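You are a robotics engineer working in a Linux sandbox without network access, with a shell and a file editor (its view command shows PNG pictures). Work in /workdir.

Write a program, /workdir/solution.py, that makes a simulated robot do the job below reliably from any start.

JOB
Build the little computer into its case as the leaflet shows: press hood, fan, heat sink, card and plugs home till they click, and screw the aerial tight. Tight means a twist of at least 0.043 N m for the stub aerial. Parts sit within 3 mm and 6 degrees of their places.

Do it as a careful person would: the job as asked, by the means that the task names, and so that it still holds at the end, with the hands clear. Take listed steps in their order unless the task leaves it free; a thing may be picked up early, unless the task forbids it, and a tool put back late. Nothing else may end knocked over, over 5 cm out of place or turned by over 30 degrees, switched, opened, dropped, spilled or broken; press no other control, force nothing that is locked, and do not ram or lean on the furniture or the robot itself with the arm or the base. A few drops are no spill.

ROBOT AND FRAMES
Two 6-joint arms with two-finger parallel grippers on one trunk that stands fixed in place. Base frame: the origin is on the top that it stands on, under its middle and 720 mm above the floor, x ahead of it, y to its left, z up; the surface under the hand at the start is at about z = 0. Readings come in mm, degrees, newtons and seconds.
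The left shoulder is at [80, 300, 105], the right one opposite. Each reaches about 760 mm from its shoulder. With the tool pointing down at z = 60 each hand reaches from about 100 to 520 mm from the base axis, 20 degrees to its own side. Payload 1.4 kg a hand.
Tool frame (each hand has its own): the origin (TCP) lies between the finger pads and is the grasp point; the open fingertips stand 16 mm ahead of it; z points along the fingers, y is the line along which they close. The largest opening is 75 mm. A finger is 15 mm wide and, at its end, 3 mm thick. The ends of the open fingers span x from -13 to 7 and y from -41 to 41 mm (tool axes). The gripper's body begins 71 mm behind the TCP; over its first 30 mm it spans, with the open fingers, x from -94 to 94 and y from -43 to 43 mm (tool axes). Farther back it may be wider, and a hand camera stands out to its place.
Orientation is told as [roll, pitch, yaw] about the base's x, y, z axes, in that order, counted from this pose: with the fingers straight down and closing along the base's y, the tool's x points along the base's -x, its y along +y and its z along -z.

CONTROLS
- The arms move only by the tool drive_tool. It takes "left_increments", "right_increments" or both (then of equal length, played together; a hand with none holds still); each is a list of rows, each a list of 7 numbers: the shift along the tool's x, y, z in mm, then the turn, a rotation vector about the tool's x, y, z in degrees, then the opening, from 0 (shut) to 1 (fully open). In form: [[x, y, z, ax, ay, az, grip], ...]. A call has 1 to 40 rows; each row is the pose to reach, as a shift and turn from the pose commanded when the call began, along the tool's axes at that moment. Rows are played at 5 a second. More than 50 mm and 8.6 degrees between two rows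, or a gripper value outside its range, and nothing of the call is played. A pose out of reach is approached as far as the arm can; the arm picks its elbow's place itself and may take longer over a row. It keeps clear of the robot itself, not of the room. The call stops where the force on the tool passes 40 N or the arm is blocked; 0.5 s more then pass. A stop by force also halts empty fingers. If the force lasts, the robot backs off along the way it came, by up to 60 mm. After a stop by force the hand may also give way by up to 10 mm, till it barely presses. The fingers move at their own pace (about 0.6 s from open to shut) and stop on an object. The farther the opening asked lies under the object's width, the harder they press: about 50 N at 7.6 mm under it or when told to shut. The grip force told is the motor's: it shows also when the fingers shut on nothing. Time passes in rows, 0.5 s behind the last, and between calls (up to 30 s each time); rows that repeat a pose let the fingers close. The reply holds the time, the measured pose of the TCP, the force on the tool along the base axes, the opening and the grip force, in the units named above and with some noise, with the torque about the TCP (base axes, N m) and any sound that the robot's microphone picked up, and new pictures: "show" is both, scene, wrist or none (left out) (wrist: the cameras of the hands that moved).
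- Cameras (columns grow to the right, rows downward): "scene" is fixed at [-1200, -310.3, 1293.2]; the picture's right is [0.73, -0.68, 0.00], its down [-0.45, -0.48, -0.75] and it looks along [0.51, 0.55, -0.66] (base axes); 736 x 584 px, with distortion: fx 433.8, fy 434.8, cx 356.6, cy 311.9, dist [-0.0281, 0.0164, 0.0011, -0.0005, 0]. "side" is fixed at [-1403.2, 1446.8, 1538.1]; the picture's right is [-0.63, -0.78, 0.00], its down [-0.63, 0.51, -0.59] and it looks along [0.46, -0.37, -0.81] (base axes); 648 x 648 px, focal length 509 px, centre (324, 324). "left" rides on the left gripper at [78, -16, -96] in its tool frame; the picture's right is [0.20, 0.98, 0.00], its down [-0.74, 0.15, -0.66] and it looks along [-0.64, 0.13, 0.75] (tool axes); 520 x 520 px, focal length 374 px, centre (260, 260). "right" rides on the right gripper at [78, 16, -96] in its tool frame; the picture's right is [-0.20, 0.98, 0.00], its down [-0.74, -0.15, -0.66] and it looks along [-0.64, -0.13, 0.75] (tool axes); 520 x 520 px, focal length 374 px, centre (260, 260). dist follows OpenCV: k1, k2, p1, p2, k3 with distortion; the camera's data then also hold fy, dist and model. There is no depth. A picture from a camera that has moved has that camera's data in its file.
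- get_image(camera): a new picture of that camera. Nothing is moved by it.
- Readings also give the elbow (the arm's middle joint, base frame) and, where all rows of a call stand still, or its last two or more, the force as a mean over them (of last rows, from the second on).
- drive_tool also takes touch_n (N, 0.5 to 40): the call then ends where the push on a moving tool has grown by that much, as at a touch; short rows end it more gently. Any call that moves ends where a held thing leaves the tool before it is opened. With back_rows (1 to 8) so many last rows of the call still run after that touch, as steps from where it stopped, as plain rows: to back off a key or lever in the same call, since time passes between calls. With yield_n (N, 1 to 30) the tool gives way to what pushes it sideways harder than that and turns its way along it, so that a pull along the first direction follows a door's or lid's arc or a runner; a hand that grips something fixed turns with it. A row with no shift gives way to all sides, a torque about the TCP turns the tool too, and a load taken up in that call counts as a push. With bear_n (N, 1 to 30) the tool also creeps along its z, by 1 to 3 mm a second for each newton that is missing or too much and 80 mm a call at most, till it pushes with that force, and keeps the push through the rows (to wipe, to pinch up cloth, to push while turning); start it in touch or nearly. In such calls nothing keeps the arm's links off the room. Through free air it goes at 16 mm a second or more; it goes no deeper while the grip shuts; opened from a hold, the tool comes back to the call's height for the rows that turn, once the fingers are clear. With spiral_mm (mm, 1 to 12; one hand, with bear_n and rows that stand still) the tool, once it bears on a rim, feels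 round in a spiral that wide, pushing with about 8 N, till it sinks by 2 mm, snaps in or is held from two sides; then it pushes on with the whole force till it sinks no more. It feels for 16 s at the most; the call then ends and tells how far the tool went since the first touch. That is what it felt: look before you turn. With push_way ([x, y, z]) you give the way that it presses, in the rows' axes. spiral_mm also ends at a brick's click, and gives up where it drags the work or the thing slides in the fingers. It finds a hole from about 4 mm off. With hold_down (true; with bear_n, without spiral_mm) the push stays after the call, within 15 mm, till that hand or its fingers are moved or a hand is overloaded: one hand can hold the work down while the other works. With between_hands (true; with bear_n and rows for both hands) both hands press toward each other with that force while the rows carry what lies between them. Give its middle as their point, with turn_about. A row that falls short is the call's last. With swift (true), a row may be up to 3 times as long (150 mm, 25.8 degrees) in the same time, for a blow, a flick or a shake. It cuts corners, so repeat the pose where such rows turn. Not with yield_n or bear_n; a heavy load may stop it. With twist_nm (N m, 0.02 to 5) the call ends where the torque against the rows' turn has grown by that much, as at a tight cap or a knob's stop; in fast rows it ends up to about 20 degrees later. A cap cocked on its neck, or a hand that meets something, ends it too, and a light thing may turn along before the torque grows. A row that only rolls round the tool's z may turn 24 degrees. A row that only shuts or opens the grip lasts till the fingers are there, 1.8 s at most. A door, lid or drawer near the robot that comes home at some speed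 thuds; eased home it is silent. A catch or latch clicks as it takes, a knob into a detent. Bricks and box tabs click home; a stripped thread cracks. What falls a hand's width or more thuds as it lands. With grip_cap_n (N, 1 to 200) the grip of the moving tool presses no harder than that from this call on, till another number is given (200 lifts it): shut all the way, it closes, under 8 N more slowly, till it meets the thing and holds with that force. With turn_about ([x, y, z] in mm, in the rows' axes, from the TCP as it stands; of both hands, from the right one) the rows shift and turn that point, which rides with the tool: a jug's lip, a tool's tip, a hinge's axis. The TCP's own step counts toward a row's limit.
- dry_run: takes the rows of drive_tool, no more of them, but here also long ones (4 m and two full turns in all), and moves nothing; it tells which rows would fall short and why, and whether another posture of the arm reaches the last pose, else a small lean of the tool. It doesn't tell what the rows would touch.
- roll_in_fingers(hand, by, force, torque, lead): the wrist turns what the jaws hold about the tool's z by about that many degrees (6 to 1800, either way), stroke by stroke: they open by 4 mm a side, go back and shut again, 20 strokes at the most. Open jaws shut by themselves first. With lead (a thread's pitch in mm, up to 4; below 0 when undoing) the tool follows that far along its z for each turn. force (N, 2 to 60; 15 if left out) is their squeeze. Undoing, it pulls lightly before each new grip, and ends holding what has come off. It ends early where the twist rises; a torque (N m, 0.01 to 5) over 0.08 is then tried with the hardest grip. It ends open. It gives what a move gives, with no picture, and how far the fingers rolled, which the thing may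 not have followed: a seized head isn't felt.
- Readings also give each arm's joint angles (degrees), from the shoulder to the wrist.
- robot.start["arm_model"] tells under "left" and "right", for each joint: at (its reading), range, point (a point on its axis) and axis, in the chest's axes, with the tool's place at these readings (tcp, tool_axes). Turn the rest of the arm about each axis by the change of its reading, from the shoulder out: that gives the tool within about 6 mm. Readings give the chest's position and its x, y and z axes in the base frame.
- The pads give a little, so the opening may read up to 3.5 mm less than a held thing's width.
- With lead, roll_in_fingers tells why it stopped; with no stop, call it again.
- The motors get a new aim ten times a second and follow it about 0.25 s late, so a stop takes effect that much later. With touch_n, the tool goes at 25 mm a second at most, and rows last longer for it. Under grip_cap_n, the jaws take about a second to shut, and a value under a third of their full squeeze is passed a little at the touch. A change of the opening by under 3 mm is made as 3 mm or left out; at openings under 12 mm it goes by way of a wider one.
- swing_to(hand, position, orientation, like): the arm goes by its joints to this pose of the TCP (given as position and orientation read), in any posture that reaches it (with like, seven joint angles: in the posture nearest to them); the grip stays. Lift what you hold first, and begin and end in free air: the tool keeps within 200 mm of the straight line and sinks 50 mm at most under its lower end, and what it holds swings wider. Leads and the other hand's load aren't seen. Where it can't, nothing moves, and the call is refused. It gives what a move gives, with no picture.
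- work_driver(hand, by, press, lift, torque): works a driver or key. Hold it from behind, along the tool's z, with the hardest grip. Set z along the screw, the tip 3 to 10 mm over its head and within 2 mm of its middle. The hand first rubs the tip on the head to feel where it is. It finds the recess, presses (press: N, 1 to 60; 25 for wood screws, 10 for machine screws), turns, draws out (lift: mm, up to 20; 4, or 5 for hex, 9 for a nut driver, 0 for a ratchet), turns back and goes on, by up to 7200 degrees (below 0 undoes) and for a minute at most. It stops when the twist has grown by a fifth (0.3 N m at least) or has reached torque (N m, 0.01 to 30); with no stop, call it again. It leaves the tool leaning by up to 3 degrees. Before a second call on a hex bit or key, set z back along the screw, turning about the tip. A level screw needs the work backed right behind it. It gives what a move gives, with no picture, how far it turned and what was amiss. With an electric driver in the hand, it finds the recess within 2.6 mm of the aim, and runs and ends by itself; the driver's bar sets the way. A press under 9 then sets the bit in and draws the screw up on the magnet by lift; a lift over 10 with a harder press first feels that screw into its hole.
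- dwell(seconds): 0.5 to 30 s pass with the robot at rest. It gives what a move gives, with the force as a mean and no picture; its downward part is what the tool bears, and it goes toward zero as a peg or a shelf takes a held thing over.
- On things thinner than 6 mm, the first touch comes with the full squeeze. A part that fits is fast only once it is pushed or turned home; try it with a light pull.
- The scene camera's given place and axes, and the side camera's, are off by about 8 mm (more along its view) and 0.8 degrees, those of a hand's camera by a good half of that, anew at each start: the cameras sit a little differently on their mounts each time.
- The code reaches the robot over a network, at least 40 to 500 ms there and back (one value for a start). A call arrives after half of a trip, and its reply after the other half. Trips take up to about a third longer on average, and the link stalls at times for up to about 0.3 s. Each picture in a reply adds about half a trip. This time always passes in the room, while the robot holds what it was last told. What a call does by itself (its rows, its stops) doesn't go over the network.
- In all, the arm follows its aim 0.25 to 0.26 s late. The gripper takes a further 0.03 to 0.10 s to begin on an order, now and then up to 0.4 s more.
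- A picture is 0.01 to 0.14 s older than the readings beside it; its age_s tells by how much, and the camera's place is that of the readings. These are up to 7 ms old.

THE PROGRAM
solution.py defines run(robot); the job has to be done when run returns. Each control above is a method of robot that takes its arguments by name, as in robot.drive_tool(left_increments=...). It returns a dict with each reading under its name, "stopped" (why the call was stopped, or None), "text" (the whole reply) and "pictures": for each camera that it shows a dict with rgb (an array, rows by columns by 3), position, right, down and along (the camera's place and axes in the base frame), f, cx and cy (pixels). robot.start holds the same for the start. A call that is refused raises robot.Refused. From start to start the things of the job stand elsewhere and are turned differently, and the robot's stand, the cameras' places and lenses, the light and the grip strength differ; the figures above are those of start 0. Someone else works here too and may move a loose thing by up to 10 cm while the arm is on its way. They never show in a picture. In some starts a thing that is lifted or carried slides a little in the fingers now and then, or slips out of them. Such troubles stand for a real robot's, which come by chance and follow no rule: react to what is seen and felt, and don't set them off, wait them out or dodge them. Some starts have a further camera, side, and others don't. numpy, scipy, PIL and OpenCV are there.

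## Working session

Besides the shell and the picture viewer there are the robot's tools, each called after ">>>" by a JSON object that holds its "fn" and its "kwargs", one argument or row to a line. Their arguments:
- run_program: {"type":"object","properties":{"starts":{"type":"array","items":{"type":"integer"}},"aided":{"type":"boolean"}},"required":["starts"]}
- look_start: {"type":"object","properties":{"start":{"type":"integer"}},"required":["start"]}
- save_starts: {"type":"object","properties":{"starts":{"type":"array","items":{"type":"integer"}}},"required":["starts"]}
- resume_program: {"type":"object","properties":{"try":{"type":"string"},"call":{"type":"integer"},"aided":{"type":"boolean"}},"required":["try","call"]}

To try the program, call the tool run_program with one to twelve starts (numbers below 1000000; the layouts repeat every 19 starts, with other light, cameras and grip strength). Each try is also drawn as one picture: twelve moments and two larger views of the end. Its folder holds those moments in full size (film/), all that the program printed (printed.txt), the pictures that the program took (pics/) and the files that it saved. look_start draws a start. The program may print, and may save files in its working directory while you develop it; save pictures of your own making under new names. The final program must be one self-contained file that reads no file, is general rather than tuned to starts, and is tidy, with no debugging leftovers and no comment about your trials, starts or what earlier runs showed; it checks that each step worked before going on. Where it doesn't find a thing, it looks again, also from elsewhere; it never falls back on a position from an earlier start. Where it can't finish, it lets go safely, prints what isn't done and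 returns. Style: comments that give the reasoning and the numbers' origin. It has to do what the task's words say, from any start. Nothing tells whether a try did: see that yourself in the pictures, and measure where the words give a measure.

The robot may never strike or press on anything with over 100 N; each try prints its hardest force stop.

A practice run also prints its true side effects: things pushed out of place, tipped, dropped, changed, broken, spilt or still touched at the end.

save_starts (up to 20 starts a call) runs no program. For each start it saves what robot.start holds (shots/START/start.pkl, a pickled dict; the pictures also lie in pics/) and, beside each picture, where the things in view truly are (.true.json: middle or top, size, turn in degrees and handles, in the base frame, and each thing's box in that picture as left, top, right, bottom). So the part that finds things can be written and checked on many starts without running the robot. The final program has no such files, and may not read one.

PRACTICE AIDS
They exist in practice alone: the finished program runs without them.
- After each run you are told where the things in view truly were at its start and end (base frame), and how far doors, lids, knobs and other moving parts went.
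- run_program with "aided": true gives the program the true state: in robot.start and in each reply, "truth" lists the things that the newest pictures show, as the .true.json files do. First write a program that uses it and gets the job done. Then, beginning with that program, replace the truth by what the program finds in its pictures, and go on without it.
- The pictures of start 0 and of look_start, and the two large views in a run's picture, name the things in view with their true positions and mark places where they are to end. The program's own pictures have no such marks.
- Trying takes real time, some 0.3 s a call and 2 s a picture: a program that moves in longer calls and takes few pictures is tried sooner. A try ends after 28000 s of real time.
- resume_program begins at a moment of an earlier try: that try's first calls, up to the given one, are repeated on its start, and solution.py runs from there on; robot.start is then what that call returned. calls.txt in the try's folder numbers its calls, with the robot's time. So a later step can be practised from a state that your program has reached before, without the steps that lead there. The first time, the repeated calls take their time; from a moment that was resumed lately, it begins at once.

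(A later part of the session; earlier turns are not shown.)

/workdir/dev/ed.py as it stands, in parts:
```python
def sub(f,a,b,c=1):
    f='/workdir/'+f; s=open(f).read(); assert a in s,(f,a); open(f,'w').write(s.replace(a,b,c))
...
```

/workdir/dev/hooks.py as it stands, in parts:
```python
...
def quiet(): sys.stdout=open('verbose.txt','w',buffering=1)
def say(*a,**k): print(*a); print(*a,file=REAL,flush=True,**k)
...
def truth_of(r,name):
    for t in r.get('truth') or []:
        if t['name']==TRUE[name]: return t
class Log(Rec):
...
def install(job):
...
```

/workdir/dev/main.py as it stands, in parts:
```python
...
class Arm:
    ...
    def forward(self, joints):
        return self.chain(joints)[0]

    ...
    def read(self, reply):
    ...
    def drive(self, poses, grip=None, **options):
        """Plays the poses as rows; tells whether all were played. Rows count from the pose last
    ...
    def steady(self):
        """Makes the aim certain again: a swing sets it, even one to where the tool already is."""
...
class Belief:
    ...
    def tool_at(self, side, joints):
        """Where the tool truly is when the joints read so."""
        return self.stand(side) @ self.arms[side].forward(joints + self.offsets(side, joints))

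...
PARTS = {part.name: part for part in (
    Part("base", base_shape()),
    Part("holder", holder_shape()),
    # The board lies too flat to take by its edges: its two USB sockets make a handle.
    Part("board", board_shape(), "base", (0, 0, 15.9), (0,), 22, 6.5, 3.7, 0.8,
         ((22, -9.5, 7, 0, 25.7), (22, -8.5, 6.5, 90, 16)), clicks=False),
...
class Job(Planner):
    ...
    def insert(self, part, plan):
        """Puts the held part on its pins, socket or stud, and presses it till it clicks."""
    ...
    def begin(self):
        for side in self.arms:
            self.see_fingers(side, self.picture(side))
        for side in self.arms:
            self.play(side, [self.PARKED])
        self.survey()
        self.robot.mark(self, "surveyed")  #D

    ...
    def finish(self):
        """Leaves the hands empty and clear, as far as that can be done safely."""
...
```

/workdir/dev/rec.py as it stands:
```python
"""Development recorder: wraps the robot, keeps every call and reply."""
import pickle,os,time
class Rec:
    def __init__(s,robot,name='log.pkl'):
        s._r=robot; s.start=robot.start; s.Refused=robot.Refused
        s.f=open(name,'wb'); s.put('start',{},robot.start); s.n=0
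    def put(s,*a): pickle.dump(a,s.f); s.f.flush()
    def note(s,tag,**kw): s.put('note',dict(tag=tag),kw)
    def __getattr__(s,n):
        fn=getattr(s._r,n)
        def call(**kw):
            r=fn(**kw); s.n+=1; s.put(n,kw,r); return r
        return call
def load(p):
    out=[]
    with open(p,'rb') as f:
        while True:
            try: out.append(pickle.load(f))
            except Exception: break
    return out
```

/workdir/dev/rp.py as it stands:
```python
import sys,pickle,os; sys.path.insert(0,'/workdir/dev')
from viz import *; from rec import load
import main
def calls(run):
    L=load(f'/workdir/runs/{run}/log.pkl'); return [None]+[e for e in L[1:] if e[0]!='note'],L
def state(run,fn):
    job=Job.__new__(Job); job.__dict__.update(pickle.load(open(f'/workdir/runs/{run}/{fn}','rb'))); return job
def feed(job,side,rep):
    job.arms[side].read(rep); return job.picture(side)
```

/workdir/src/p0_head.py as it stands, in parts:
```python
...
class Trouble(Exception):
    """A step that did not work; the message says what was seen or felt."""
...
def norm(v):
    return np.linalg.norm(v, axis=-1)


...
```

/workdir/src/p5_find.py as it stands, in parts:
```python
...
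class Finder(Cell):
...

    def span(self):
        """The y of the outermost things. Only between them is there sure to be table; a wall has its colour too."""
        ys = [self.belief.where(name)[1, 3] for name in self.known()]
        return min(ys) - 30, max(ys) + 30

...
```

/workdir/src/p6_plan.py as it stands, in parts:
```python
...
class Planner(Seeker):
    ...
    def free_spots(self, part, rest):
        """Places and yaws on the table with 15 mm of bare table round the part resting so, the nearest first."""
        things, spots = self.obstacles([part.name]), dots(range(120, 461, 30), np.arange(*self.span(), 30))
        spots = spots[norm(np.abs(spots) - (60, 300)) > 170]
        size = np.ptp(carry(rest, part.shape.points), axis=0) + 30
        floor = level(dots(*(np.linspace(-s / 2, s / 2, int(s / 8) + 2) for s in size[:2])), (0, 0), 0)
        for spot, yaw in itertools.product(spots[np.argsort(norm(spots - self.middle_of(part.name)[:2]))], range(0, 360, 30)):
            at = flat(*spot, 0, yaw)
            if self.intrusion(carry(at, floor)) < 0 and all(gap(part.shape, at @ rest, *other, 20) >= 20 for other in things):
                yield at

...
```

```bash
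cd /workdir/dev; cat > _e.py <<'E'
from ed import *
sub('src/p5_find.py','''    def span(self):''','''    def span(self, beyond):''')
sub('src/p5_find.py','''        """The y of the outermost things. Only between them is there sure to be table; a wall has its colour too."""''','''        """The y so far beyond the outermost things. Only near them is there sure to be table; a wall has its colour too."""''')
sub('src/p5_find.py','min(ys) - 30, max(ys) + 30','min(ys) - beyond, max(ys) + beyond')
sub('src/p5z_seek.py','self.span()','self.span(100)')
sub('src/p6_plan.py','self.span()','self.span(40)')
E
python _e.py && python build.py dev
cat > probe5.py <<'E'
"""The whole job, with the fingers opened in mid-carry once for each of the chosen parts."""
import sys,time,random; sys.path.insert(0,'/workdir/dev')
from hooks import *
NAMES=open('/workdir/dev/drop_names.txt').read().strip().split(',')
def run(robot):
    quiet(); robot=Log(robot); job=Job(robot); install(job); job.begin(); b=job.belief
    todo=set(NAMES); follow0=Arm.follow
    def follow(arm,way,exact=False,**o):
        name=job.held[arm.side]
        if name in todo and len(way)>=8 and not exact and norm(arm.forward(way[-1])[:2,3]-arm.tool[:2,3])>40:
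            todo.discard(name); k=random.randint(2,min(len(way)-2,14))
            rows=arm.rows([arm.forward(j) for j in way[:k+3]]); key=arm.side+'_increments'
            for r in rows[key][k:]: r[6]=(job.hold.width+4)/75
            arm.read(robot.drive_tool(**rows)); arm.grip=0; arm.steady(); arm.drive([arm.aim]*3,grip=0)
            print('DROP',name,b.tool_at(arm.side,way[k])[:3,3].round())
            raise Trouble('dropped on purpose')
        return follow0(arm,way,exact,**o)
    Arm.follow=follow; out=[]
    for part in [p for p in PARTS.values() if p.host]:
        n0=robot.n
        try: job.install(part); out.append(f'{part.name[:4]} ok {robot.n-n0}')
        except Trouble as e:
            print('Giving up:',e); out.append(f'{part.name[:4]} FAIL {robot.n-n0}'); job.finish()
            if part.name=='board' or any(job.held.values()): break
        if part.name=='hood' and 'hood' not in job.seated: break
    job.finish(); print('END',robot.n,robot.last.get('time_s'),time.process_time(),flush=True); say(*out,sep=' | ')
E
echo "board,heat sink,card,hood,fan,aerial,receiver,stick" > drop_names.txt
echo "import sys; sys.path.insert(0,'/workdir/dev')
from probe5 import run" > ../solution.py
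```

```text
(no output)
```

>>> {"fn": "run_program", "kwargs": {
  "starts": [248,249,250,251,253,254],
  "aided": true
}}

```text
start 248: the program ran to its end; ended at 2182 s after 2062 calls; force stops 1, the hardest at 40 N; side effects: none; picture: runs/034_start248/film.png
truly, at the start (base frame, mm): case base middle [288.0, -62.0, 12.0], turned -103.0 degrees; computer board middle [90.0, 26.0, 9.0], turned -87.0 degrees; heat sink middle [249.0, 114.0, 9.0], turned 117.0 degrees; servo card middle [148.0, -135.0, 13.0], turned 64.0 degrees; case hood middle [355.0, 101.0, 22.0], turned 152.0 degrees; cooling fan middle [166.0, -46.0, 8.0], turned -168.0 degrees; stub aerial middle [243.0, -259.0, 58.0], turned -104.0 degrees; trackball receiver middle [204.0, -248.0, 37.0], turned -104.0 degrees; memory stick middle [218.0, -193.0, 41.0], turned -104.0 degrees; trackball ball middle [354.0, -361.0, 25.0], turned 16.0 degrees; small dish middle [354.0, -361.0, 11.0], turned -86.0 degrees; wrist rest middle [307.0, 380.0, 12.0], turned 0.0 degrees; small dish middle [232.0, 295.0, 11.0], turned -90.0 degrees; key cap middle [347.0, 470.0, 8.0], turned -90.0 degrees; plug holder middle [231.0, -225.0, 11.0], turned -104.0 degrees; key switch middle [287.0, 485.0, 11.0], turned -90.0 degrees
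truly, at the end (base frame, mm): case base middle [288.0, -62.0, 12.0], turned -103.0 degrees; computer board middle [288.0, -62.0, 25.0], turned -103.0 degrees; heat sink middle [285.0, -43.0, 27.0], turned 167.0 degrees; servo card middle [310.0, -53.0, 31.0], turned -103.0 degrees; case hood middle [288.0, -62.0, 32.0], turned -103.0 degrees; cooling fan middle [285.0, -42.0, 56.0], turned 167.0 degrees; stub aerial middle [300.0, -91.0, 71.0], turned -88.0 degrees; trackball receiver middle [83.0, -321.0, 4.0], turned -55.0 degrees; memory stick middle [267.0, -80.0, 49.0], turned -107.0 degrees; wrist rest middle [307.0, 380.0, 12.0], turned 0.0 degrees; trackball ball middle [354.0, -361.0, 25.0], turned 16.0 degrees; small dish middle [232.0, 295.0, 11.0], turned -90.0 degrees; small dish middle [354.0, -361.0, 11.0], turned -86.0 degrees; plug holder middle [231.0, -225.0, 11.0], turned -104.0 degrees; key switch middle [287.0, 485.0, 11.0], turned -90.0 degrees; key cap middle [347.0, 470.0, 8.0], turned -90.0 degrees
boar ok 152 | heat ok 275 | card ok 115 | hood ok 243 | fan ok 103 | aeri ok 422 | rece FAIL 423 | stic ok 266

start 249: the program ran to its end; ended at 2189 s after 2599 calls; force stops 1, the hardest at 40 N; side effects: none; picture: runs/034_start249/film.png
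truly, at the start (base frame, mm): case base middle [305.0, 17.0, 12.0], turned -1.0 degrees; computer board middle [170.0, 184.0, 9.0], turned -71.0 degrees; heat sink middle [117.0, 58.0, 9.0], turned -34.0 degrees; servo card middle [350.0, -176.0, 13.0], turned 155.0 degrees; case hood middle [450.0, 308.0, 22.0], turned 88.0 degrees; cooling fan middle [216.0, -222.0, 8.0], turned -62.0 degrees; stub aerial middle [255.0, -139.0, 58.0], turned -85.0 degrees; trackball receiver middle [215.0, -141.0, 37.0], turned -85.0 degrees; memory stick middle [210.0, -85.0, 41.0], turned -85.0 degrees; trackball ball middle [347.0, -312.0, 25.0], turned -2.0 degrees; small dish middle [347.0, -312.0, 11.0], turned -104.0 degrees; small dish middle [232.0, 395.0, 11.0], turned -90.0 degrees; wrist rest middle [307.0, 480.0, 12.0], turned 0.0 degrees; plug holder middle [233.0, -111.0, 11.0], turned -85.0 degrees; key cap middle [347.0, 570.0, 8.0], turned -90.0 degrees; key switch middle [287.0, 585.0, 11.0], turned -90.0 degrees
truly, at the end (base frame, mm): case base middle [305.0, 17.0, 12.0], turned -1.0 degrees; computer board middle [305.0, 17.0, 25.0], turned -1.0 degrees; heat sink middle [286.0, 9.0, 27.0], turned -92.0 degrees; servo card middle [291.0, 36.0, 31.0], turned 178.0 degrees; case hood middle [305.0, 17.0, 32.0], turned -1.0 degrees; cooling fan middle [287.0, 9.0, 56.0], turned -1.0 degrees; stub aerial middle [331.0, 34.0, 71.0], turned 36.0 degrees; trackball receiver middle [351.0, -84.0, 4.0], turned 122.0 degrees; memory stick middle [295.0, -42.0, 9.0], turned 90.0 degrees; small dish middle [232.0, 395.0, 11.0], turned -90.0 degrees; trackball ball middle [347.0, -312.0, 25.0], turned -2.0 degrees; small dish middle [347.0, -312.0, 11.0], turned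 -104.0 degrees; wrist rest middle [307.0, 480.0, 12.0], turned 0.0 degrees; key switch middle [287.0, 585.0, 11.0], turned -90.0 degrees; key cap middle [347.0, 570.0, 8.0], turned -90.0 degrees; plug holder middle [233.0, -112.0, 11.0], turned -85.0 degrees
boar ok 149 | heat ok 100 | card ok 106 | hood ok 93 | fan ok 239 | aeri ok 206 | rece FAIL 1081 | stic FAIL 565

start 250: the program ran to its end; ended at 3819 s after 4089 calls; force stops 0; side effects: none; picture: runs/034_start250/film.png
truly, at the start (base frame, mm): case base middle [328.0, -59.0, 12.0], turned 72.0 degrees; computer board middle [212.0, 98.0, 9.0], turned 114.0 degrees; heat sink middle [133.0, -240.0, 9.0], turned 24.0 degrees; servo card middle [255.0, -199.0, 13.0], turned -174.0 degrees; case hood middle [377.0, 143.0, 22.0], turned -61.0 degrees; cooling fan middle [182.0, -151.0, 8.0], turned -61.0 degrees; stub aerial middle [321.0, -328.0, 58.0], turned -86.0 degrees; trackball receiver middle [281.0, -329.0, 37.0], turned -86.0 degrees; memory stick middle [277.0, -273.0, 41.0], turned -86.0 degrees; wrist rest middle [307.0, 330.0, 12.0], turned 0.0 degrees; plug holder middle [299.0, -300.0, 11.0], turned -86.0 degrees; key cap middle [347.0, 420.0, 8.0], turned -90.0 degrees; trackball ball middle [331.0, -426.0, 25.0], turned 39.0 degrees; small dish middle [331.0, -426.0, 11.0], turned -63.0 degrees; leaflet middle [552.0, -179.0, 118.0], turned -87.0 degrees; small dish middle [232.0, 245.0, 11.0], turned -90.0 degrees
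truly, at the end (base frame, mm): case base middle [388.0, 134.0, 12.0], turned -168.0 degrees; computer board middle [387.0, 134.0, 25.0], turned -167.0 degrees; heat sink middle [133.0, -240.0, 9.0], turned 24.0 degrees; case hood middle [388.0, 134.0, 32.0], turned -167.0 degrees; cooling fan middle [404.0, 146.0, 56.0], turned -78.0 degrees; stub aerial middle [205.0, 91.0, 6.0], turned 2.0 degrees; trackball receiver middle [366.0, 129.0, 45.0], turned 14.0 degrees; memory stick middle [362.0, 145.0, 49.0], turned 12.0 degrees; plug holder middle [261.0, -361.0, 11.0], turned -60.0 degrees; wrist rest middle [307.0, 330.0, 12.0], turned 0.0 degrees; trackball ball middle [331.0, -427.0, 25.0], turned 38.0 degrees; key switch middle [287.0, 435.0, 11.0], turned -90.0 degrees; small dish middle [331.0, -427.0, 11.0], turned -63.0 degrees; switch board middle [222.0, 445.0, 7.0], turned -90.0 degrees; key cap middle [347.0, 420.0, 8.0], turned -90.0 degrees; small dish middle [232.0, 245.0, 11.0], turned -90.0 degrees
boar ok 97 | heat FAIL 1009 | card ok 85 | hood ok 335 | fan ok 85 | aeri FAIL 1624 | rece ok 298 | stic ok 472

start 251: the program ran to its end; ended at 2904 s after 2254 calls; force stops 1, the hardest at 40 N; side effects: none; picture: runs/034_start251/film.png
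truly, at the start (base frame, mm): case base middle [152.0, -57.0, 12.0], turned 107.0 degrees; computer board middle [205.0, 189.0, 9.0], turned 73.0 degrees; heat sink middle [318.0, 150.0, 9.0], turned -54.0 degrees; servo card middle [314.0, 73.0, 13.0], turned 52.0 degrees; case hood middle [390.0, 264.0, 22.0], turned 69.0 degrees; cooling fan middle [335.0, -31.0, 8.0], turned 18.0 degrees; stub aerial middle [325.0, -169.0, 58.0], turned -96.0 degrees; trackball receiver middle [285.0, -162.0, 37.0], turned -96.0 degrees; memory stick middle [291.0, -107.0, 41.0], turned -96.0 degrees; trackball ball middle [337.0, -336.0, 25.0], turned -6.0 degrees; small dish middle [337.0, -336.0, 11.0], turned -108.0 degrees; wrist rest middle [307.0, 380.0, 12.0], turned 0.0 degrees; small dish middle [232.0, 295.0, 11.0], turned -90.0 degrees; key cap middle [347.0, 470.0, 8.0], turned -90.0 degrees; leaflet middle [548.0, -141.0, 118.0], turned -79.0 degrees; plug holder middle [308.0, -137.0, 11.0], turned -96.0 degrees
truly, at the end (base frame, mm): case base middle [152.0, -57.0, 12.0], turned 107.0 degrees; computer board middle [152.0, -56.0, 25.0], turned 107.0 degrees; heat sink middle [165.0, -71.0, 27.0], turned 107.0 degrees; servo card middle [381.0, -2.0, 3.0], turned 79.0 degrees; case hood middle [152.0, -57.0, 32.0], turned 107.0 degrees; cooling fan middle [165.0, -72.0, 56.0], turned 17.0 degrees; stub aerial middle [127.0, -37.0, 71.0], turned 138.0 degrees; trackball receiver middle [145.0, -35.0, 45.0], turned 107.0 degrees; memory stick middle [162.0, -31.0, 49.0], turned 107.0 degrees; trackball ball middle [337.0, -336.0, 25.0], turned -6.0 degrees; wrist rest middle [307.0, 380.0, 12.0], turned 0.0 degrees; small dish middle [232.0, 295.0, 11.0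], turned -90.0 degrees; small dish middle [337.0, -336.0, 11.0], turned -108.0 degrees; key cap middle [347.0, 470.0, 8.0], turned -90.0 degrees; switch board middle [222.0, 495.0, 7.0], turned -90.0 degrees; key switch middle [287.0, 540.0, 11.0], turned -90.0 degrees
boar ok 92 | heat ok 181 | card FAIL 713 | hood ok 85 | fan ok 101 | aeri ok 332 | rece ok 292 | stic ok 395

start 253: the program ran to its end; ended at 2204 s after 2268 calls; force stops 0; side effects: none; picture: runs/034_start253/film.png
truly, at the start (base frame, mm): case base middle [288.0, 92.0, 12.0], turned 6.0 degrees; computer board middle [195.0, 214.0, 9.0], turned 19.0 degrees; heat sink middle [150.0, 33.0, 9.0], turned 28.0 degrees; servo card middle [319.0, -56.0, 13.0], turned -3.0 degrees; case hood middle [366.0, 329.0, 22.0], turned -88.0 degrees; cooling fan middle [102.0, -128.0, 8.0], turned 94.0 degrees; stub aerial middle [275.0, -198.0, 58.0], turned -102.0 degrees; trackball receiver middle [236.0, -188.0, 37.0], turned -102.0 degrees; memory stick middle [248.0, -133.0, 41.0], turned -102.0 degrees; trackball ball middle [392.0, -305.0, 25.0], turned 26.0 degrees; small dish middle [392.0, -305.0, 11.0], turned -76.0 degrees; wrist rest middle [307.0, 430.0, 12.0], turned 0.0 degrees; small dish middle [232.0, 345.0, 11.0], turned -90.0 degrees; plug holder middle [261.0, -165.0, 11.0], turned -102.0 degrees; key cap middle [347.0, 520.0, 8.0], turned -90.0 degrees; leaflet middle [548.0, 52.0, 118.0], turned -90.0 degrees
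truly, at the end (base frame, mm): case base middle [288.0, 92.0, 12.0], turned 6.0 degrees; computer board middle [287.0, 92.0, 25.0], turned 6.0 degrees; heat sink middle [270.0, 82.0, 27.0], turned 96.0 degrees; servo card middle [271.0, 110.0, 31.0], turned -174.0 degrees; case hood middle [288.0, 92.0, 32.0], turned 6.0 degrees; cooling fan middle [270.0, 82.0, 56.0], turned 96.0 degrees; stub aerial middle [311.0, 113.0, 71.0], turned -58.0 degrees; trackball receiver middle [309.0, 94.0, 45.0], turned -175.0 degrees; memory stick middle [310.0, 77.0, 49.0], turned 6.0 degrees; small dish middle [232.0, 345.0, 11.0], turned -90.0 degrees; wrist rest middle [307.0, 430.0, 12.0], turned 0.0 degrees; trackball ball middle [392.0, -305.0, 25.0], turned 26.0 degrees; small dish middle [392.0, -305.0, 11.0], turned -76.0 degrees; key switch middle [287.0, 535.0, 11.0], turned -90.0 degrees; key cap middle [347.0, 520.0, 8.0], turned -90.0 degrees; plug holder middle [262.0, -163.0, 11.0], turned -102.0 degrees
boar ok 96 | heat ok 100 | card ok 333 | hood ok 91 | fan ok 125 | aeri ok 326 | rece ok 802 | stic ok 339

start 254: the program ran to its end; ended at 2505 s after 2537 calls; force stops 0; side effects: none; picture: runs/034_start254/film.png
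truly, at the start (base frame, mm): case base middle [276.0, 92.0, 12.0], turned -173.0 degrees; computer board middle [81.0, 111.0, 9.0], turned -52.0 degrees; heat sink middle [408.0, 99.0, 9.0], turned 108.0 degrees; servo card middle [169.0, -56.0, 13.0], turned -117.0 degrees; case hood middle [337.0, 233.0, 22.0], turned 11.0 degrees; cooling fan middle [403.0, -216.0, 8.0], turned -134.0 degrees; stub aerial middle [357.0, -109.0, 58.0], turned -109.0 degrees; trackball receiver middle [320.0, -94.0, 37.0], turned -109.0 degrees; memory stick middle [338.0, -41.0, 41.0], turned -109.0 degrees; trackball ball middle [245.0, -212.0, 25.0], turned 8.0 degrees; small dish middle [245.0, -212.0, 11.0], turned -94.0 degrees; small dish middle [232.0, 395.0, 11.0], turned -90.0 degrees; wrist rest middle [307.0, 480.0, 12.0], turned 0.0 degrees; plug holder middle [348.0, -74.0, 11.0], turned -109.0 degrees; key cap middle [347.0, 570.0, 8.0], turned -90.0 degrees; leaflet middle [578.0, 38.0, 118.0], turned -87.0 degrees
truly, at the end (base frame, mm): case base middle [276.0, 92.0, 12.0], turned -173.0 degrees; computer board middle [276.0, 93.0, 25.0], turned -173.0 degrees; heat sink middle [293.0, 103.0, 27.0], turned 97.0 degrees; servo card middle [293.0, 75.0, 31.0], turned -173.0 degrees; case hood middle [276.0, 92.0, 32.0], turned -173.0 degrees; cooling fan middle [293.0, 102.0, 56.0], turned 8.0 degrees; stub aerial middle [239.0, 64.0, 72.0], turned -112.0 degrees; trackball receiver middle [242.0, -84.0, 4.0], turned 74.0 degrees; memory stick middle [323.0, 18.0, 4.0], turned -141.0 degrees; small dish middle [232.0, 395.0, 11.0], turned -90.0 degrees; trackball ball middle [245.0, -212.0, 25.0], turned 8.0 degrees; wrist rest middle [307.0, 480.0,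 12.0], turned 0.0 degrees; small dish middle [245.0, -212.0, 11.0], turned -94.0 degrees; key cap middle [347.0, 570.0, 8.0], turned -90.0 degrees; switch board middle [222.0, 595.0, 7.0], turned -90.0 degrees; plug holder middle [349.0, -74.0, 11.0], turned -109.0 degrees
boar ok 92 | heat ok 88 | card ok 103 | hood ok 151 | fan ok 186 | aeri FAIL 395 | rece FAIL 1189 | stic FAIL 266
```

```bash
cd /workdir; cat > dev/lg.sh <<'E'
#!/bin/bash
grep -a "^PLAN\|^DROP\|^FOUND\|^Trouble\|^Giving\|^While\|^STATE.*done\|^SCREWED\|^RETRY\|^END\|force" /workdir/runs/$1/verbose.txt | grep -v "  stroke\|^  " | cut -c1-${2:-150} | uniq -c | sed 's/^ *1 //'
E
chmod +x dev/lg.sh; dev/lg.sh 034_start250 | head -150
```

```text
PLAN board right 25.7 0 base 0.0
DROP board [312.  11. 147.]
Trouble with the board: dropped on purpose.
FOUND board [330. -19.  30.] 15 11.7 ([328.0, -15.0, 29.0], 15)
PLAN board left 16 7 base -4.7
STATE 146 boar_done t 177.0 cpu 37.6
     12 Trouble with the heat sink: no hand can bring the heat sink to its place.
Giving up: the heat sink has failed twelve times
PLAN card right 4.7 0 board 0.0
DROP card [ 289. -140.  127.]
Trouble with the card: dropped on purpose.
FOUND card [ 280. -160.   13.] 0 1.0 ([279.0, -157.0, 13.0], 0)
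PLAN card right 4.7 0 board 0.0
STATE 1242 card_done t 1085.4 cpu 189.4
PLAN hood left 58.7 0 table 0.0
DROP hood [377. 141. 140.]
Trouble with the hood: dropped on purpose.
FOUND hood [381. 138.  25.] 0 2.7 ([378.0, 143.0, 22.0], 0)
PLAN hood right 58.7 20 table -6.2
Trouble with the hood: no free way for the right arm.
PLAN hood left 58.7 0 table -7.0
PLAN hood right 58.7 0 base -3.5
Trouble with the hood: the hood is not where it was.
PLAN hood right 58.7 0 base -3.5
STATE 1577 hood_done t 1398.9 cpu 258.6
PLAN fan right 34 0 hood -5.0
DROP fan [328. -82. 103.]
Trouble with the fan: dropped on purpose.
FOUND fan [333. -81.  63.] 0 55.3 ([332.0, -77.0, 62.0], 0)
PLAN fan right 34 0 hood -5.0
STATE 1662 fan_done t 1498.8 cpu 280.0
PLAN aerial right 10.8 0 board -3.1
DROP aerial [ 353. -230.  143.]
Trouble with the aerial: dropped on purpose.
FOUND aerial [ 392. -268.    7.] 90 1.9 ([392.0, -264.0, 6.0], 90)
PLAN aerial right 10.8 105 table -21.0 tilt 90
FOUND aerial [ 391. -313.    8.] 92 2.6 ([392.0, -308.0, 6.0], 90)
PLAN aerial right 10.8 42 board -16.8
     12 RETRY aerial
Trouble with the aerial: the aerial does not go in.
FOUND aerial [ 392. -316.    7.] 91 1.9 ([394.0, -309.0, 6.0], 90)
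PLAN aerial right 10.8 42 board -23.8
      5 RETRY aerial
Trouble with the aerial: the base is not where it was.
PLAN aerial right 10.8 41 board -11.7
Trouble with the aerial: the aerial and its place are not both in view.
Trouble with the aerial: the aerial has turned in the fingers.
PLAN aerial right 10.8 29 board -8.2
RETRY aerial
Trouble with the aerial: the aerial and its place are not both in view.
FOUND aerial [ 392. -319.    7.] 91 2.0 ([397.0, -312.0, 6.0], 90)
PLAN aerial right 10.8 70 table -14.0 tilt 91
FOUND aerial [ 388. -173.    8.] 92 2.0 ([392.0, -167.0, 6.0], 90)
PLAN aerial left 10.8 42 board -19.9
     12 RETRY aerial
Trouble with the aerial: the aerial does not go in.
FOUND aerial [ 388. -177.   10.] 87 1.9 ([392.0, -169.0, 6.0], 90)
PLAN aerial left 10.8 42 board -26.2
     12 RETRY aerial
Trouble with the aerial: the aerial does not go in.
FOUND aerial [ 392. -177.    7.] 93 1.7 ([393.0, -173.0, 6.0], 90)
PLAN aerial left 10.8 42 board -30.8
RETRY aerial
Trouble with the aerial: the aerial does not come to hang over its place.
Trouble with the aerial: the aerial has turned in the fingers.
PLAN aerial left 10.8 10 table 0.0
PLAN aerial right 10.8 0 board -0.3
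Trouble with the aerial: the aerial is not where it was.
FOUND aerial [208.  89.   8.] 91 2.2 ([204.0, 89.0, 6.0], 90)
PLAN aerial right 10.8 42 board -42.1
Trouble with the aerial: the base is not where it was.
Giving up: the aerial has failed twelve times
PLAN receiver right 8.5 28 board -11.2
DROP receiver [ 371. -291.  207.]
Trouble with the receiver: dropped on purpose.
FOUND receiver [ 340. -334.   10.] 90 0.7 ([339.0, -333.0, 9.0], 90)
PLAN receiver right 8.5 70 table -14.2 tilt 90
FOUND receiver [ 328. -341.   10.] 90 0.3 ([327.0, -340.0, 9.0], 90)
PLAN receiver right 8.5 42 table -11.7
PLAN receiver left 18 0 board -3.3
STATE 3610 rece_done t 3479.7 cpu 647.9
PLAN stick right 8.5 35 board -24.0
DROP stick [ 187. -316.  140.]
Trouble with the stick: dropped on purpose.
FOUND stick [ 181. -346.   13.] 100 -0.6 ([180.0, -346.0, 14.0], 100)
PLAN stick right 8.5 112 table -23.8 tilt 100
Trouble with the stick: the stick is not where it was.
FOUND stick [ 181. -346.   14.] 100 0.7 ([180.0, -346.0, 14.0], 100)
PLAN stick right 8.5 112 table -23.9 tilt 100
Trouble with the stick: the stick has turned in the fingers.
PLAN stick right 8.5 165 table -8.5 tilt 123
FOUND stick [ 243. -157.    7.] 90 -2.0 ([241.0, -157.0, 9.0], 90)
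PLAN stick right 8.5 56 table -19.3
PLAN stick left 18 20 board -8.1
Trouble with the stick: no free way for the left arm.
PLAN stick left 18 20 board -15.1
STATE 4082 stic_done t 3811.8 cpu 697.8
END 4089 3819.0 697.887758098
```

```bash
cd /workdir; grep -av '^   see\|^   sight' runs/034_start250/verbose.txt > /tmp/v.txt; n=$(grep -an "base is not where" /tmp/v.txt | head -1 | cut -d: -f1); sed -n "$((n-28)),$((n+12))p" /tmp/v.txt | cut -c1-190; grep -a "DIPPED aerial" /tmp/v.txt | head -14
```

```text
  offset aerial [ 1.57  0.39 13.98  0.05 -0.93  0.28] [True, True, True] True [-0.06 -0.41  0.03 -0.07  0.09 -0.46] [0.3, 0.4, 2.1] 1988.0
  miss [ 0.14 -0.53  0.04  0.    0.29  0.  ]
  offset aerial [ 1.28 -0.65 10.52 -2.59  0.47  0.88] [True, True, True] True [-0.06 -0.41  0.03 -0.07  0.09 -0.46] [-2.0, -3.3, 5.2] 1990.6
  DIPPED aerial [-1.  0.] [ 1.3 -0.6 10.5 -2.6  0.5  0.9]
RETRY aerial
  offset aerial [-0.91 -0.63 26.13 -2.8   1.39  0.98] [True, True, True] True [ 0.14  0.35  0.09  0.36  0.21 -0.03] [0.1, 0.3, -3.1] 1992.8
  miss [-3.66 -1.12  0.12 -2.97  4.79  0.  ]
  offset aerial [ 0.63 -3.47 12.92 -0.15 -0.93 -0.09] [True, True, True] True [-0.02 -0.02 -0.21  0.04  0.04 -0.14] [0.8, -0.1, 2.5] 1995.3
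  miss [ 0.31 -3.59  0.03 -0.18  0.1   0.  ]
  offset aerial [ 0.18 -0.45 12.29  0.06 -0.91  0.05] [True, True, True] True [-0.05 -0.2   0.03 -0.12 -0.   -0.2 ] [1.1, -0.4, 1.7] 1997.9
  miss [-0.03 -0.57  0.03  0.03  0.02  0.  ]
  offset aerial [-0.25 -0.11  5.07 -0.97  0.27  0.22] [True, True, True] True [-0.05 -0.2   0.03 -0.12 -0.   -0.2 ] [-0.2, -1.1, 4.6] 2000.3
  DIPPED aerial [0.  0.9] [-0.3 -0.1  5.1 -1.   0.3  0.2]
RETRY aerial
  offset aerial [-0.55  1.07  9.03  0.58  0.26 -1.06] [True, True, True] True [-0.24  1.41  1.5  -2.35 -1.62  0.43] [1.8, -0.4, -8.5] 2002.6
  miss [-1.89  1.04 -0.    0.57  0.61  0.  ]
   WIDE hood
  offset aerial [-0.48  0.55  8.41  2.93  0.52 -4.12] [True, True, True] True [-0.27  1.12  1.08 -1.12 -3.23  1.07] [2.9, -2.2, -3.5] 2005.1
  miss [-1.68  0.59  0.    2.93  0.77  0.  ]
   WIDE hood
  offset aerial [-0.69  1.08 10.56  3.01  0.34  0.08] [True, True, True] True [ 0.35  0.86  0.1  -0.63 -4.28  0.32] [0.8, 0.1, -4.1] 2007.6
  miss [-2.34  0.98  0.02  3.01  0.97  0.  ]
  offset aerial [-1.61  4.05 15.05  2.7   0.8  -0.93] [True, False, True] True [ 0.18  0.7   0.24 -0.2  -3.01  0.43] [0.4, -0.7, -5.1] 2010.2
  miss [-4.16  3.83  0.09  2.68  2.23  0.  ]
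  offset aerial [-2.21  3.99 16.17  2.16  0.8  -0.77] [True, False, True] True [ 0.26  0.74  0.54  0.08 -2.21  0.15] [0.6, 1.5, -5.6] 2012.7
  miss [-4.99  3.74  0.08  2.15  2.44  0.  ]
  offset aerial [-1.45  4.05 17.35  2.14  0.97 -0.07] [False, False, True] True [ 0.24  0.7   0.3  -0.15 -2.28  0.02] [-0.4, 2.3, -6.4] 2015.3
  miss [-4.43  3.75  0.13  2.14  2.81  0.  ]
Trouble with the aerial: the base is not where it was.
   [2250 drive_tool t=2080.5] None ['heard: thud']
SWAY 0.7
PLAN aerial right 10.8 41 board -11.7
  offset aerial [ 3.86  5.5  45.59  0.76 -1.43 -0.38] [True, True, True] False [ 0.24  0.42 -0.36  0.13  0.16  0.5 ] [0.4, 1.9, 1.6] 2109.6
  miss [-5.86  3.53  0.83 -0.78  9.51  0.  ]
  offset aerial [ 1.09 -3.85 28.51 -0.16 -0.16 -0.15] [True, True, True] False [-0.14  0.15 -0.25 -0.26  0.01 -0.22] [1.2, -1.1, 2.3] 2113.2
  miss [-5.26 -4.91  0.41 -0.83  5.93  0.  ]
  offset aerial [ 0.11 -1.53 29.07  0.03 -0.07  0.06] [True, True, True] False [ 0.21 -0.14 -0.16  0.32 -0.04  0.14] [0.9, -0.1, 2.2] 2116.5
  miss [-6.43 -2.67  0.43 -0.7   6.23  0.  ]
  offset aerial [ 0.8  -2.37 28.22  0.   -0.01  0.  ] [True, True, True] False [-0.07  0.1  -0.17  0.03 -0.02 -0.08] [1.3, -0.4, 1.5] 2120.0
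  miss [-5.5  -3.45  0.4  -0.67  6.02  0.  ]
Trouble with the aerial: the aerial and its place are not both in view.
  DIPPED aerial [0. 0.] [ 2.1 -1.6  5.4 -1.5 -0.1 -0. ]
  DIPPED aerial [0. 0.] [ 1.  -1.  10.3 -1.8  0.   0.3]
  DIPPED aerial [1. 0.] [ 2.1 -2.1  5.3 -1.6  0.1  0.2]
  DIPPED aerial [-1.  0.] [ 0.7 -0.6 10.2 -2.4  0.1  0.8]
  DIPPED aerial [0.  0.9] [ 0.7 -1.1 10.2 -1.7  0.   0.5]
  DIPPED aerial [ 0.  -0.9] [ 2.  -0.9 10.9 -2.3  0.   0.7]
  DIPPED aerial [1.9 0. ] [ 2.1 -2.5  6.4 -1.2 -0.3  0.1]
  DIPPED aerial [-1.9  0. ] [ 1.9 -0.1 11.2 -2.5 -0.2  0.9]
  DIPPED aerial [1. 1.] [ 0.3 -1.1 11.  -2.4 -0.1  0.9]
  DIPPED aerial [-1. -1.] [ 2.  -0.2 10.9 -2.4  0.2  0.8]
  DIPPED aerial [ 1. -1.] [ 2.4 -2.2  6.3 -1.2  0.1  0. ]
  DIPPED aerial [-1.  1.] [ 0.7 -0.3 11.3 -2.  -0.1  1. ]
  DIPPED aerial [0. 0.] [ 0.4 -0.7  5.4 -1.6  0.7  0.5]
  DIPPED aerial [0. 0.] [ 1.8 -0.5 10.5 -1.7 -0.3  0.4]
```

```bash
cd /workdir/dev; cat > _t.py <<'E'
from rp import *
import hooks
C,L=calls('034_start250')
last={}
for i,c in enumerate(C):
    if not c: continue
    r=c[2] if len(c)>2 else None
    for n in ('base','holder'):
        t=isinstance(r,dict) and hooks.truth_of(r,n)
        if t and (n not in last or norm(np.subtract(t['centre'],last[n]))>3): print(i,n,t['centre'],t['yaw'],r.get('time_s')); last[n]=t['centre']
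E
python _t.py
```

```text
1 base [328.0, -59.0, 12.0] 72.0 None
1 holder [299.0, -300.0, 11.0] -86.0 None
1932 base [322.0, -56.0, 12.0] 69.0 1755.2
2147 base [319.0, -55.0, 12.0] 69.0 1970.2
2185 base [314.0, -56.0, 12.0] 72.0 2005.1
2188 base [304.0, -49.0, 14.0] 72.0 2007.6
2191 base [299.0, -46.0, 17.0] 74.0 2010.2
2200 base [299.0, -40.0, 21.0] 80.0 2017.9
2202 base [297.0, -40.0, 16.0] 82.0 2020.1
2205 base [251.0, -21.0, 25.0] 93.0 2022.7
2207 base [251.0, -25.0, 25.0] 100.0 None
2208 base [284.0, -359.0, 82.0] -70.0 2029.2
2208 holder [265.0, -361.0, 11.0] -61.0 2029.2
2214 base [281.0, -358.0, 81.0] -68.0 2035.0
2218 holder [262.0, -362.0, 11.0] -60.0 None
2226 base [277.0, -357.0, 79.0] -67.0 2050.9
2235 base [115.0, -40.0, 146.0] -30.0 2062.1
2238 base [210.0, -71.0, 159.0] -49.0 2064.5
2240 base [209.0, -74.0, 159.0] -44.0 None
2241 base [254.0, -149.0, 155.0] -47.0 2066.5
2244 base [276.0, -241.0, 125.0] -77.0 2068.9
2245 base [279.0, -239.0, 124.0] -85.0 None
2247 base [262.0, -233.0, 123.0] -113.0 2071.4
2250 base [288.0, -198.0, 12.0] 58.0 2080.5
2847 base [283.0, -196.0, 12.0] 59.0 2698.1
2879 base [278.0, -192.0, 12.0] 60.0 2725.2
2891 base [276.0, -189.0, 14.0] 61.0 2734.8
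2894 base [274.0, -188.0, 17.0] 62.0 2737.3
2897 base [272.0, -185.0, 17.0] 63.0 2739.7
2900 base [272.0, -182.0, 12.0] 60.0 2742.2
2982 base [264.0, -177.0, 13.0] 62.0 2811.8
2985 base [259.0, -172.0, 12.0] 61.0 2814.3
3112 base [252.0, -169.0, 13.0] 64.0 2946.7
3115 base [241.0, -165.0, 13.0] 69.0 2949.1
3151 base [238.0, -165.0, 12.0] 70.0 2977.9
3164 base [231.0, -163.0, 14.0] 73.0 2988.7
3167 base [364.0, -130.0, 12.0] -123.0 2995.2
3171 base [345.0, -69.0, 12.0] -124.0 2999.8
3175 base [388.0, 134.0, 12.0] -168.0 3005.0
```

```bash
cd /workdir; dev/lg.sh 034_start248 | awk '/aeri_done/{f=1} f' | head -60; echo; dev/lg.sh 034_start249 | awk '/aeri_done/{f=1} f' | head -90
```

```text
STATE 1259 aeri_done t 1250.9 cpu 319.0
SCREWED 1440 0.05 [-0.02 -0.03 -0.03 -0.02 -0.03  0.01  0.06  0.06  0.1   0.08]
PLAN receiver right 18 20 board -14.0
DROP receiver [ 233. -242.  139.]
Trouble with the receiver: dropped on purpose.
Giving up: the receiver is nowhere to be seen
PLAN stick right 8.5 0 board -2.6
DROP stick [272. -75. 121.]
Trouble with the stick: dropped on purpose.
FOUND stick [274. -69.  59.] 24 30.0 ([269.0, -73.0, 57.0], 25)
PLAN stick left 8.5 14 board -5.6
Trouble with the stick: the stick does not come to hang over its place.
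FOUND stick [275. -70.  58.] 22 29.4 ([270.0, -74.0, 57.0], 23)
PLAN stick right 8.5 21 board -8.4
STATE 2055 stic_done t 2174.8 cpu 589.6
END 2062 2181.8 589.687686997

STATE 850 aeri_done t 955.6 cpu 263.5
SCREWED 1280 0.06 [-0.03 -0.01  0.01  0.03 -0.02 -0.02  0.06  0.14  0.13]
PLAN receiver left 18 0 board -12.6
DROP receiver [299. -26. 153.]
Trouble with the receiver: dropped on purpose.
FOUND receiver [335. -84.  -2.] 80 -10.1 ([341.0, -75.0, 4.0], 90)
PLAN receiver right 18 63 table -39.6
Trouble with the receiver: the fingers do not get round the receiver.
PLAN receiver right 18 63 table -44.9
Trouble with the receiver: the fingers do not get round the receiver.
PLAN receiver right 18 63 table -51.9
Trouble with the receiver: the fingers do not get round the receiver.
PLAN receiver right 18 63 table -59.1
Trouble with the receiver: the fingers do not get round the receiver.
PLAN receiver right 18 63 table -66.1
Trouble with the receiver: the fingers do not get round the receiver.
PLAN receiver right 18 63 table -73.1
Trouble with the receiver: the fingers do not get round the receiver.
PLAN receiver right 18 63 table -80.1
Trouble with the receiver: the fingers do not get round the receiver.
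PLAN receiver right 18 63 table -87.1
Trouble with the receiver: the fingers do not get round the receiver.
PLAN receiver right 18 63 table -94.1
Trouble with the receiver: the fingers do not get round the receiver.
PLAN receiver right 18 63 table -101.1
Trouble with the receiver: the fingers do not get round the receiver.
PLAN receiver right 18 63 table -108.1
Trouble with the receiver: the fingers do not get round the receiver.
Giving up: the receiver has failed twelve times
PLAN stick left 18 10 board -4.0
DROP stick [266. -18. 141.]
Trouble with the stick: dropped on purpose.
Trouble with the stick: the right arm was stopped: stopped in row 20 (right hand): the force on the tool passed its limit at 40 N (the readings are fr
FOUND stick [289. -48.   7.] 92 -0.7 ([295.0, -42.0, 9.0], 90)
PLAN stick right 18 77 table -21.4 tilt 92
Trouble with the stick: the fingers do not get round the stick.
Trouble with the stick: no hand can bring the stick to its place.
FOUND stick [289. -47.   8.] 93 -0.3 ([295.0, -42.0, 9.0], 90)
Trouble with the stick: no hand can bring the stick to its place.
FOUND stick [288. -47.   9.] 93 -0.1 ([295.0, -42.0, 9.0], 90)
Trouble with the stick: no hand can bring the stick to its place.
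FOUND stick [289. -47.   8.] 92 -0.2 ([295.0, -42.0, 9.0], 90)
PLAN stick right 18 77 table -26.9 tilt 92
Trouble with the stick: the fingers do not get round the stick.
Trouble with the stick: no hand can bring the stick to its place.
FOUND stick [289. -47.   9.] 93 -0.3 ([295.0, -42.0, 9.0], 90)
Trouble with the stick: no hand can bring the stick to its place.
FOUND stick [288. -47.   8.] 93 -0.2 ([295.0, -42.0, 9.0], 90)
PLAN stick left 18 126 table -32.0 tilt 93
Trouble with the stick: the fingers do not get round the stick.
Trouble with the stick: no hand can bring the stick to its place.
FOUND stick [289. -47.   7.] 91 -0.4 ([295.0, -42.0, 9.0], 90)
Trouble with the stick: no hand can bring the stick to its place.
Giving up: the stick has failed twelve times
END 2599 2188.8 532.842121657
```

```bash
cd /workdir; dev/lg.sh 034_start251 | awk '/heat_done/{f=1} /hood_done/{f=0} f' | head -60; echo; dev/lg.sh 034_start254 | awk '/fan_done/{f=1} f' | head -90
```

```text
STATE 322 heat_done t 414.5 cpu 82.1
PLAN card left 33 0 board 0.0
Trouble with the card: the card is not where it was.
PLAN card right 4.7 0 board 0.0
Trouble with the card: the card is not where it was.
PLAN card right 4.7 0 board 0.0
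Trouble with the card: the card is not where it was.
PLAN card right 4.7 0 board 0.0
Trouble with the card: the card is not where it was.
PLAN card right 4.7 0 board 0.0
Trouble with the card: the card is not where it was.
PLAN card right 4.7 0 board 0.0
Trouble with the card: the card is not where it was.
PLAN card right 4.7 0 board 0.0
Trouble with the card: the card is not where it was.
PLAN card right 4.7 0 board 0.0
Trouble with the card: the card is not where it was.
PLAN card right 4.7 0 board 0.0
Trouble with the card: the card is not where it was.
PLAN card right 4.7 0 board 0.0
Trouble with the card: the card is not where it was.
PLAN card right 4.7 0 board 0.0
Trouble with the card: the card is not where it was.
PLAN card right 4.7 0 board 0.0
Trouble with the card: the card is not where it was.
Giving up: the card has failed twelve times
PLAN hood left 58.7 10 base -4.0
DROP hood [384. 178. 142.]
Trouble with the hood: dropped on purpose.
FOUND hood [406. 201.  24.] 1 2.1 ([398.0, 206.0, 22.0], 0)
PLAN hood left 58.7 0 base -9.4

STATE 669 fan_done t 755.8 cpu 167.8
PLAN aerial right 10.8 10 board -4.0
DROP aerial [248.  64. 127.]
Trouble with the aerial: dropped on purpose.
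Giving up: the aerial is nowhere to be seen
PLAN receiver right 18 10 board -5.5
DROP receiver [316. -98. 140.]
Trouble with the receiver: dropped on purpose.
FOUND receiver [396. -80.  15.] 108 2.8 ([400.0, -77.0, 13.0], 108)
PLAN receiver right 18 105 table -22.6 tilt 60
FOUND receiver [238. -88.   5.] 87 0.3 ([242.0, -84.0, 4.0], 90)
PLAN receiver right 18 63 table -17.6
Trouble with the receiver: the fingers do not get round the receiver.
PLAN receiver right 18 63 table -23.8
Trouble with the receiver: the fingers do not get round the receiver.
PLAN receiver right 18 63 table -30.1
Trouble with the receiver: the fingers do not get round the receiver.
PLAN receiver right 18 63 table -37.0
Trouble with the receiver: the fingers do not get round the receiver.
PLAN receiver right 18 63 table -43.7
Trouble with the receiver: the fingers do not get round the receiver.
PLAN receiver right 18 63 table -50.7
Trouble with the receiver: the fingers do not get round the receiver.
PLAN receiver right 18 63 table -57.7
Trouble with the receiver: the fingers do not get round the receiver.
PLAN receiver right 18 63 table -64.8
Trouble with the receiver: the fingers do not get round the receiver.
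PLAN receiver right 18 63 table -71.8
Trouble with the receiver: the fingers do not get round the receiver.
PLAN receiver right 18 63 table -78.8
Trouble with the receiver: the fingers do not get round the receiver.
PLAN receiver right 18 63 table -85.8
Trouble with the receiver: the fingers do not get round the receiver.
Giving up: the receiver has failed twelve times
PLAN stick left 8.5 0 board -3.4
DROP stick [322. -29. 161.]
Trouble with the stick: dropped on purpose.
FOUND stick [318.  11.  -2.] 96 -11.4 ([323.0, 18.0, 4.0], 90)
Trouble with the stick: no hand can bring the stick to its place.
FOUND stick [320.  15.   4.] 88 -0.6 ([323.0, 18.0, 4.0], 90)
Trouble with the stick: no hand can bring the stick to its place.
FOUND stick [321.  15.   4.] 89 -0.5 ([323.0, 18.0, 4.0], 90)
Trouble with the stick: no hand can bring the stick to its place.
FOUND stick [321.  15.   4.] 89 -0.7 ([323.0, 18.0, 4.0], 90)
Trouble with the stick: no hand can bring the stick to its place.
FOUND stick [321.  15.   4.] 88 -0.4 ([323.0, 18.0, 4.0], 90)
Trouble with the stick: no hand can bring the stick to its place.
FOUND stick [321.  15.   4.] 88 -0.3 ([323.0, 18.0, 4.0], 90)
Trouble with the stick: no hand can bring the stick to its place.
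FOUND stick [321.  15.   4.] 89 -0.6 ([323.0, 18.0, 4.0], 90)
Trouble with the stick: no hand can bring the stick to its place.
FOUND stick [321.  16.   4.] 89 -0.7 ([323.0, 18.0, 4.0], 90)
Trouble with the stick: no hand can bring the stick to its place.
FOUND stick [321.  16.   4.] 88 -1.0 ([323.0, 18.0, 4.0], 90)
Trouble with the stick: no hand can bring the stick to its place.
FOUND stick [321.  15.   4.] 89 -0.8 ([323.0, 18.0, 4.0], 90)
Trouble with the stick: no hand can bring the stick to its place.
FOUND stick [319.  11.   0.] 95 -8.6 ([323.0, 18.0, 4.0], 90)
Trouble with the stick: no hand can bring the stick to its place.
Giving up: the stick has failed twelve times
END 2537 2505.1 688.606861669
```

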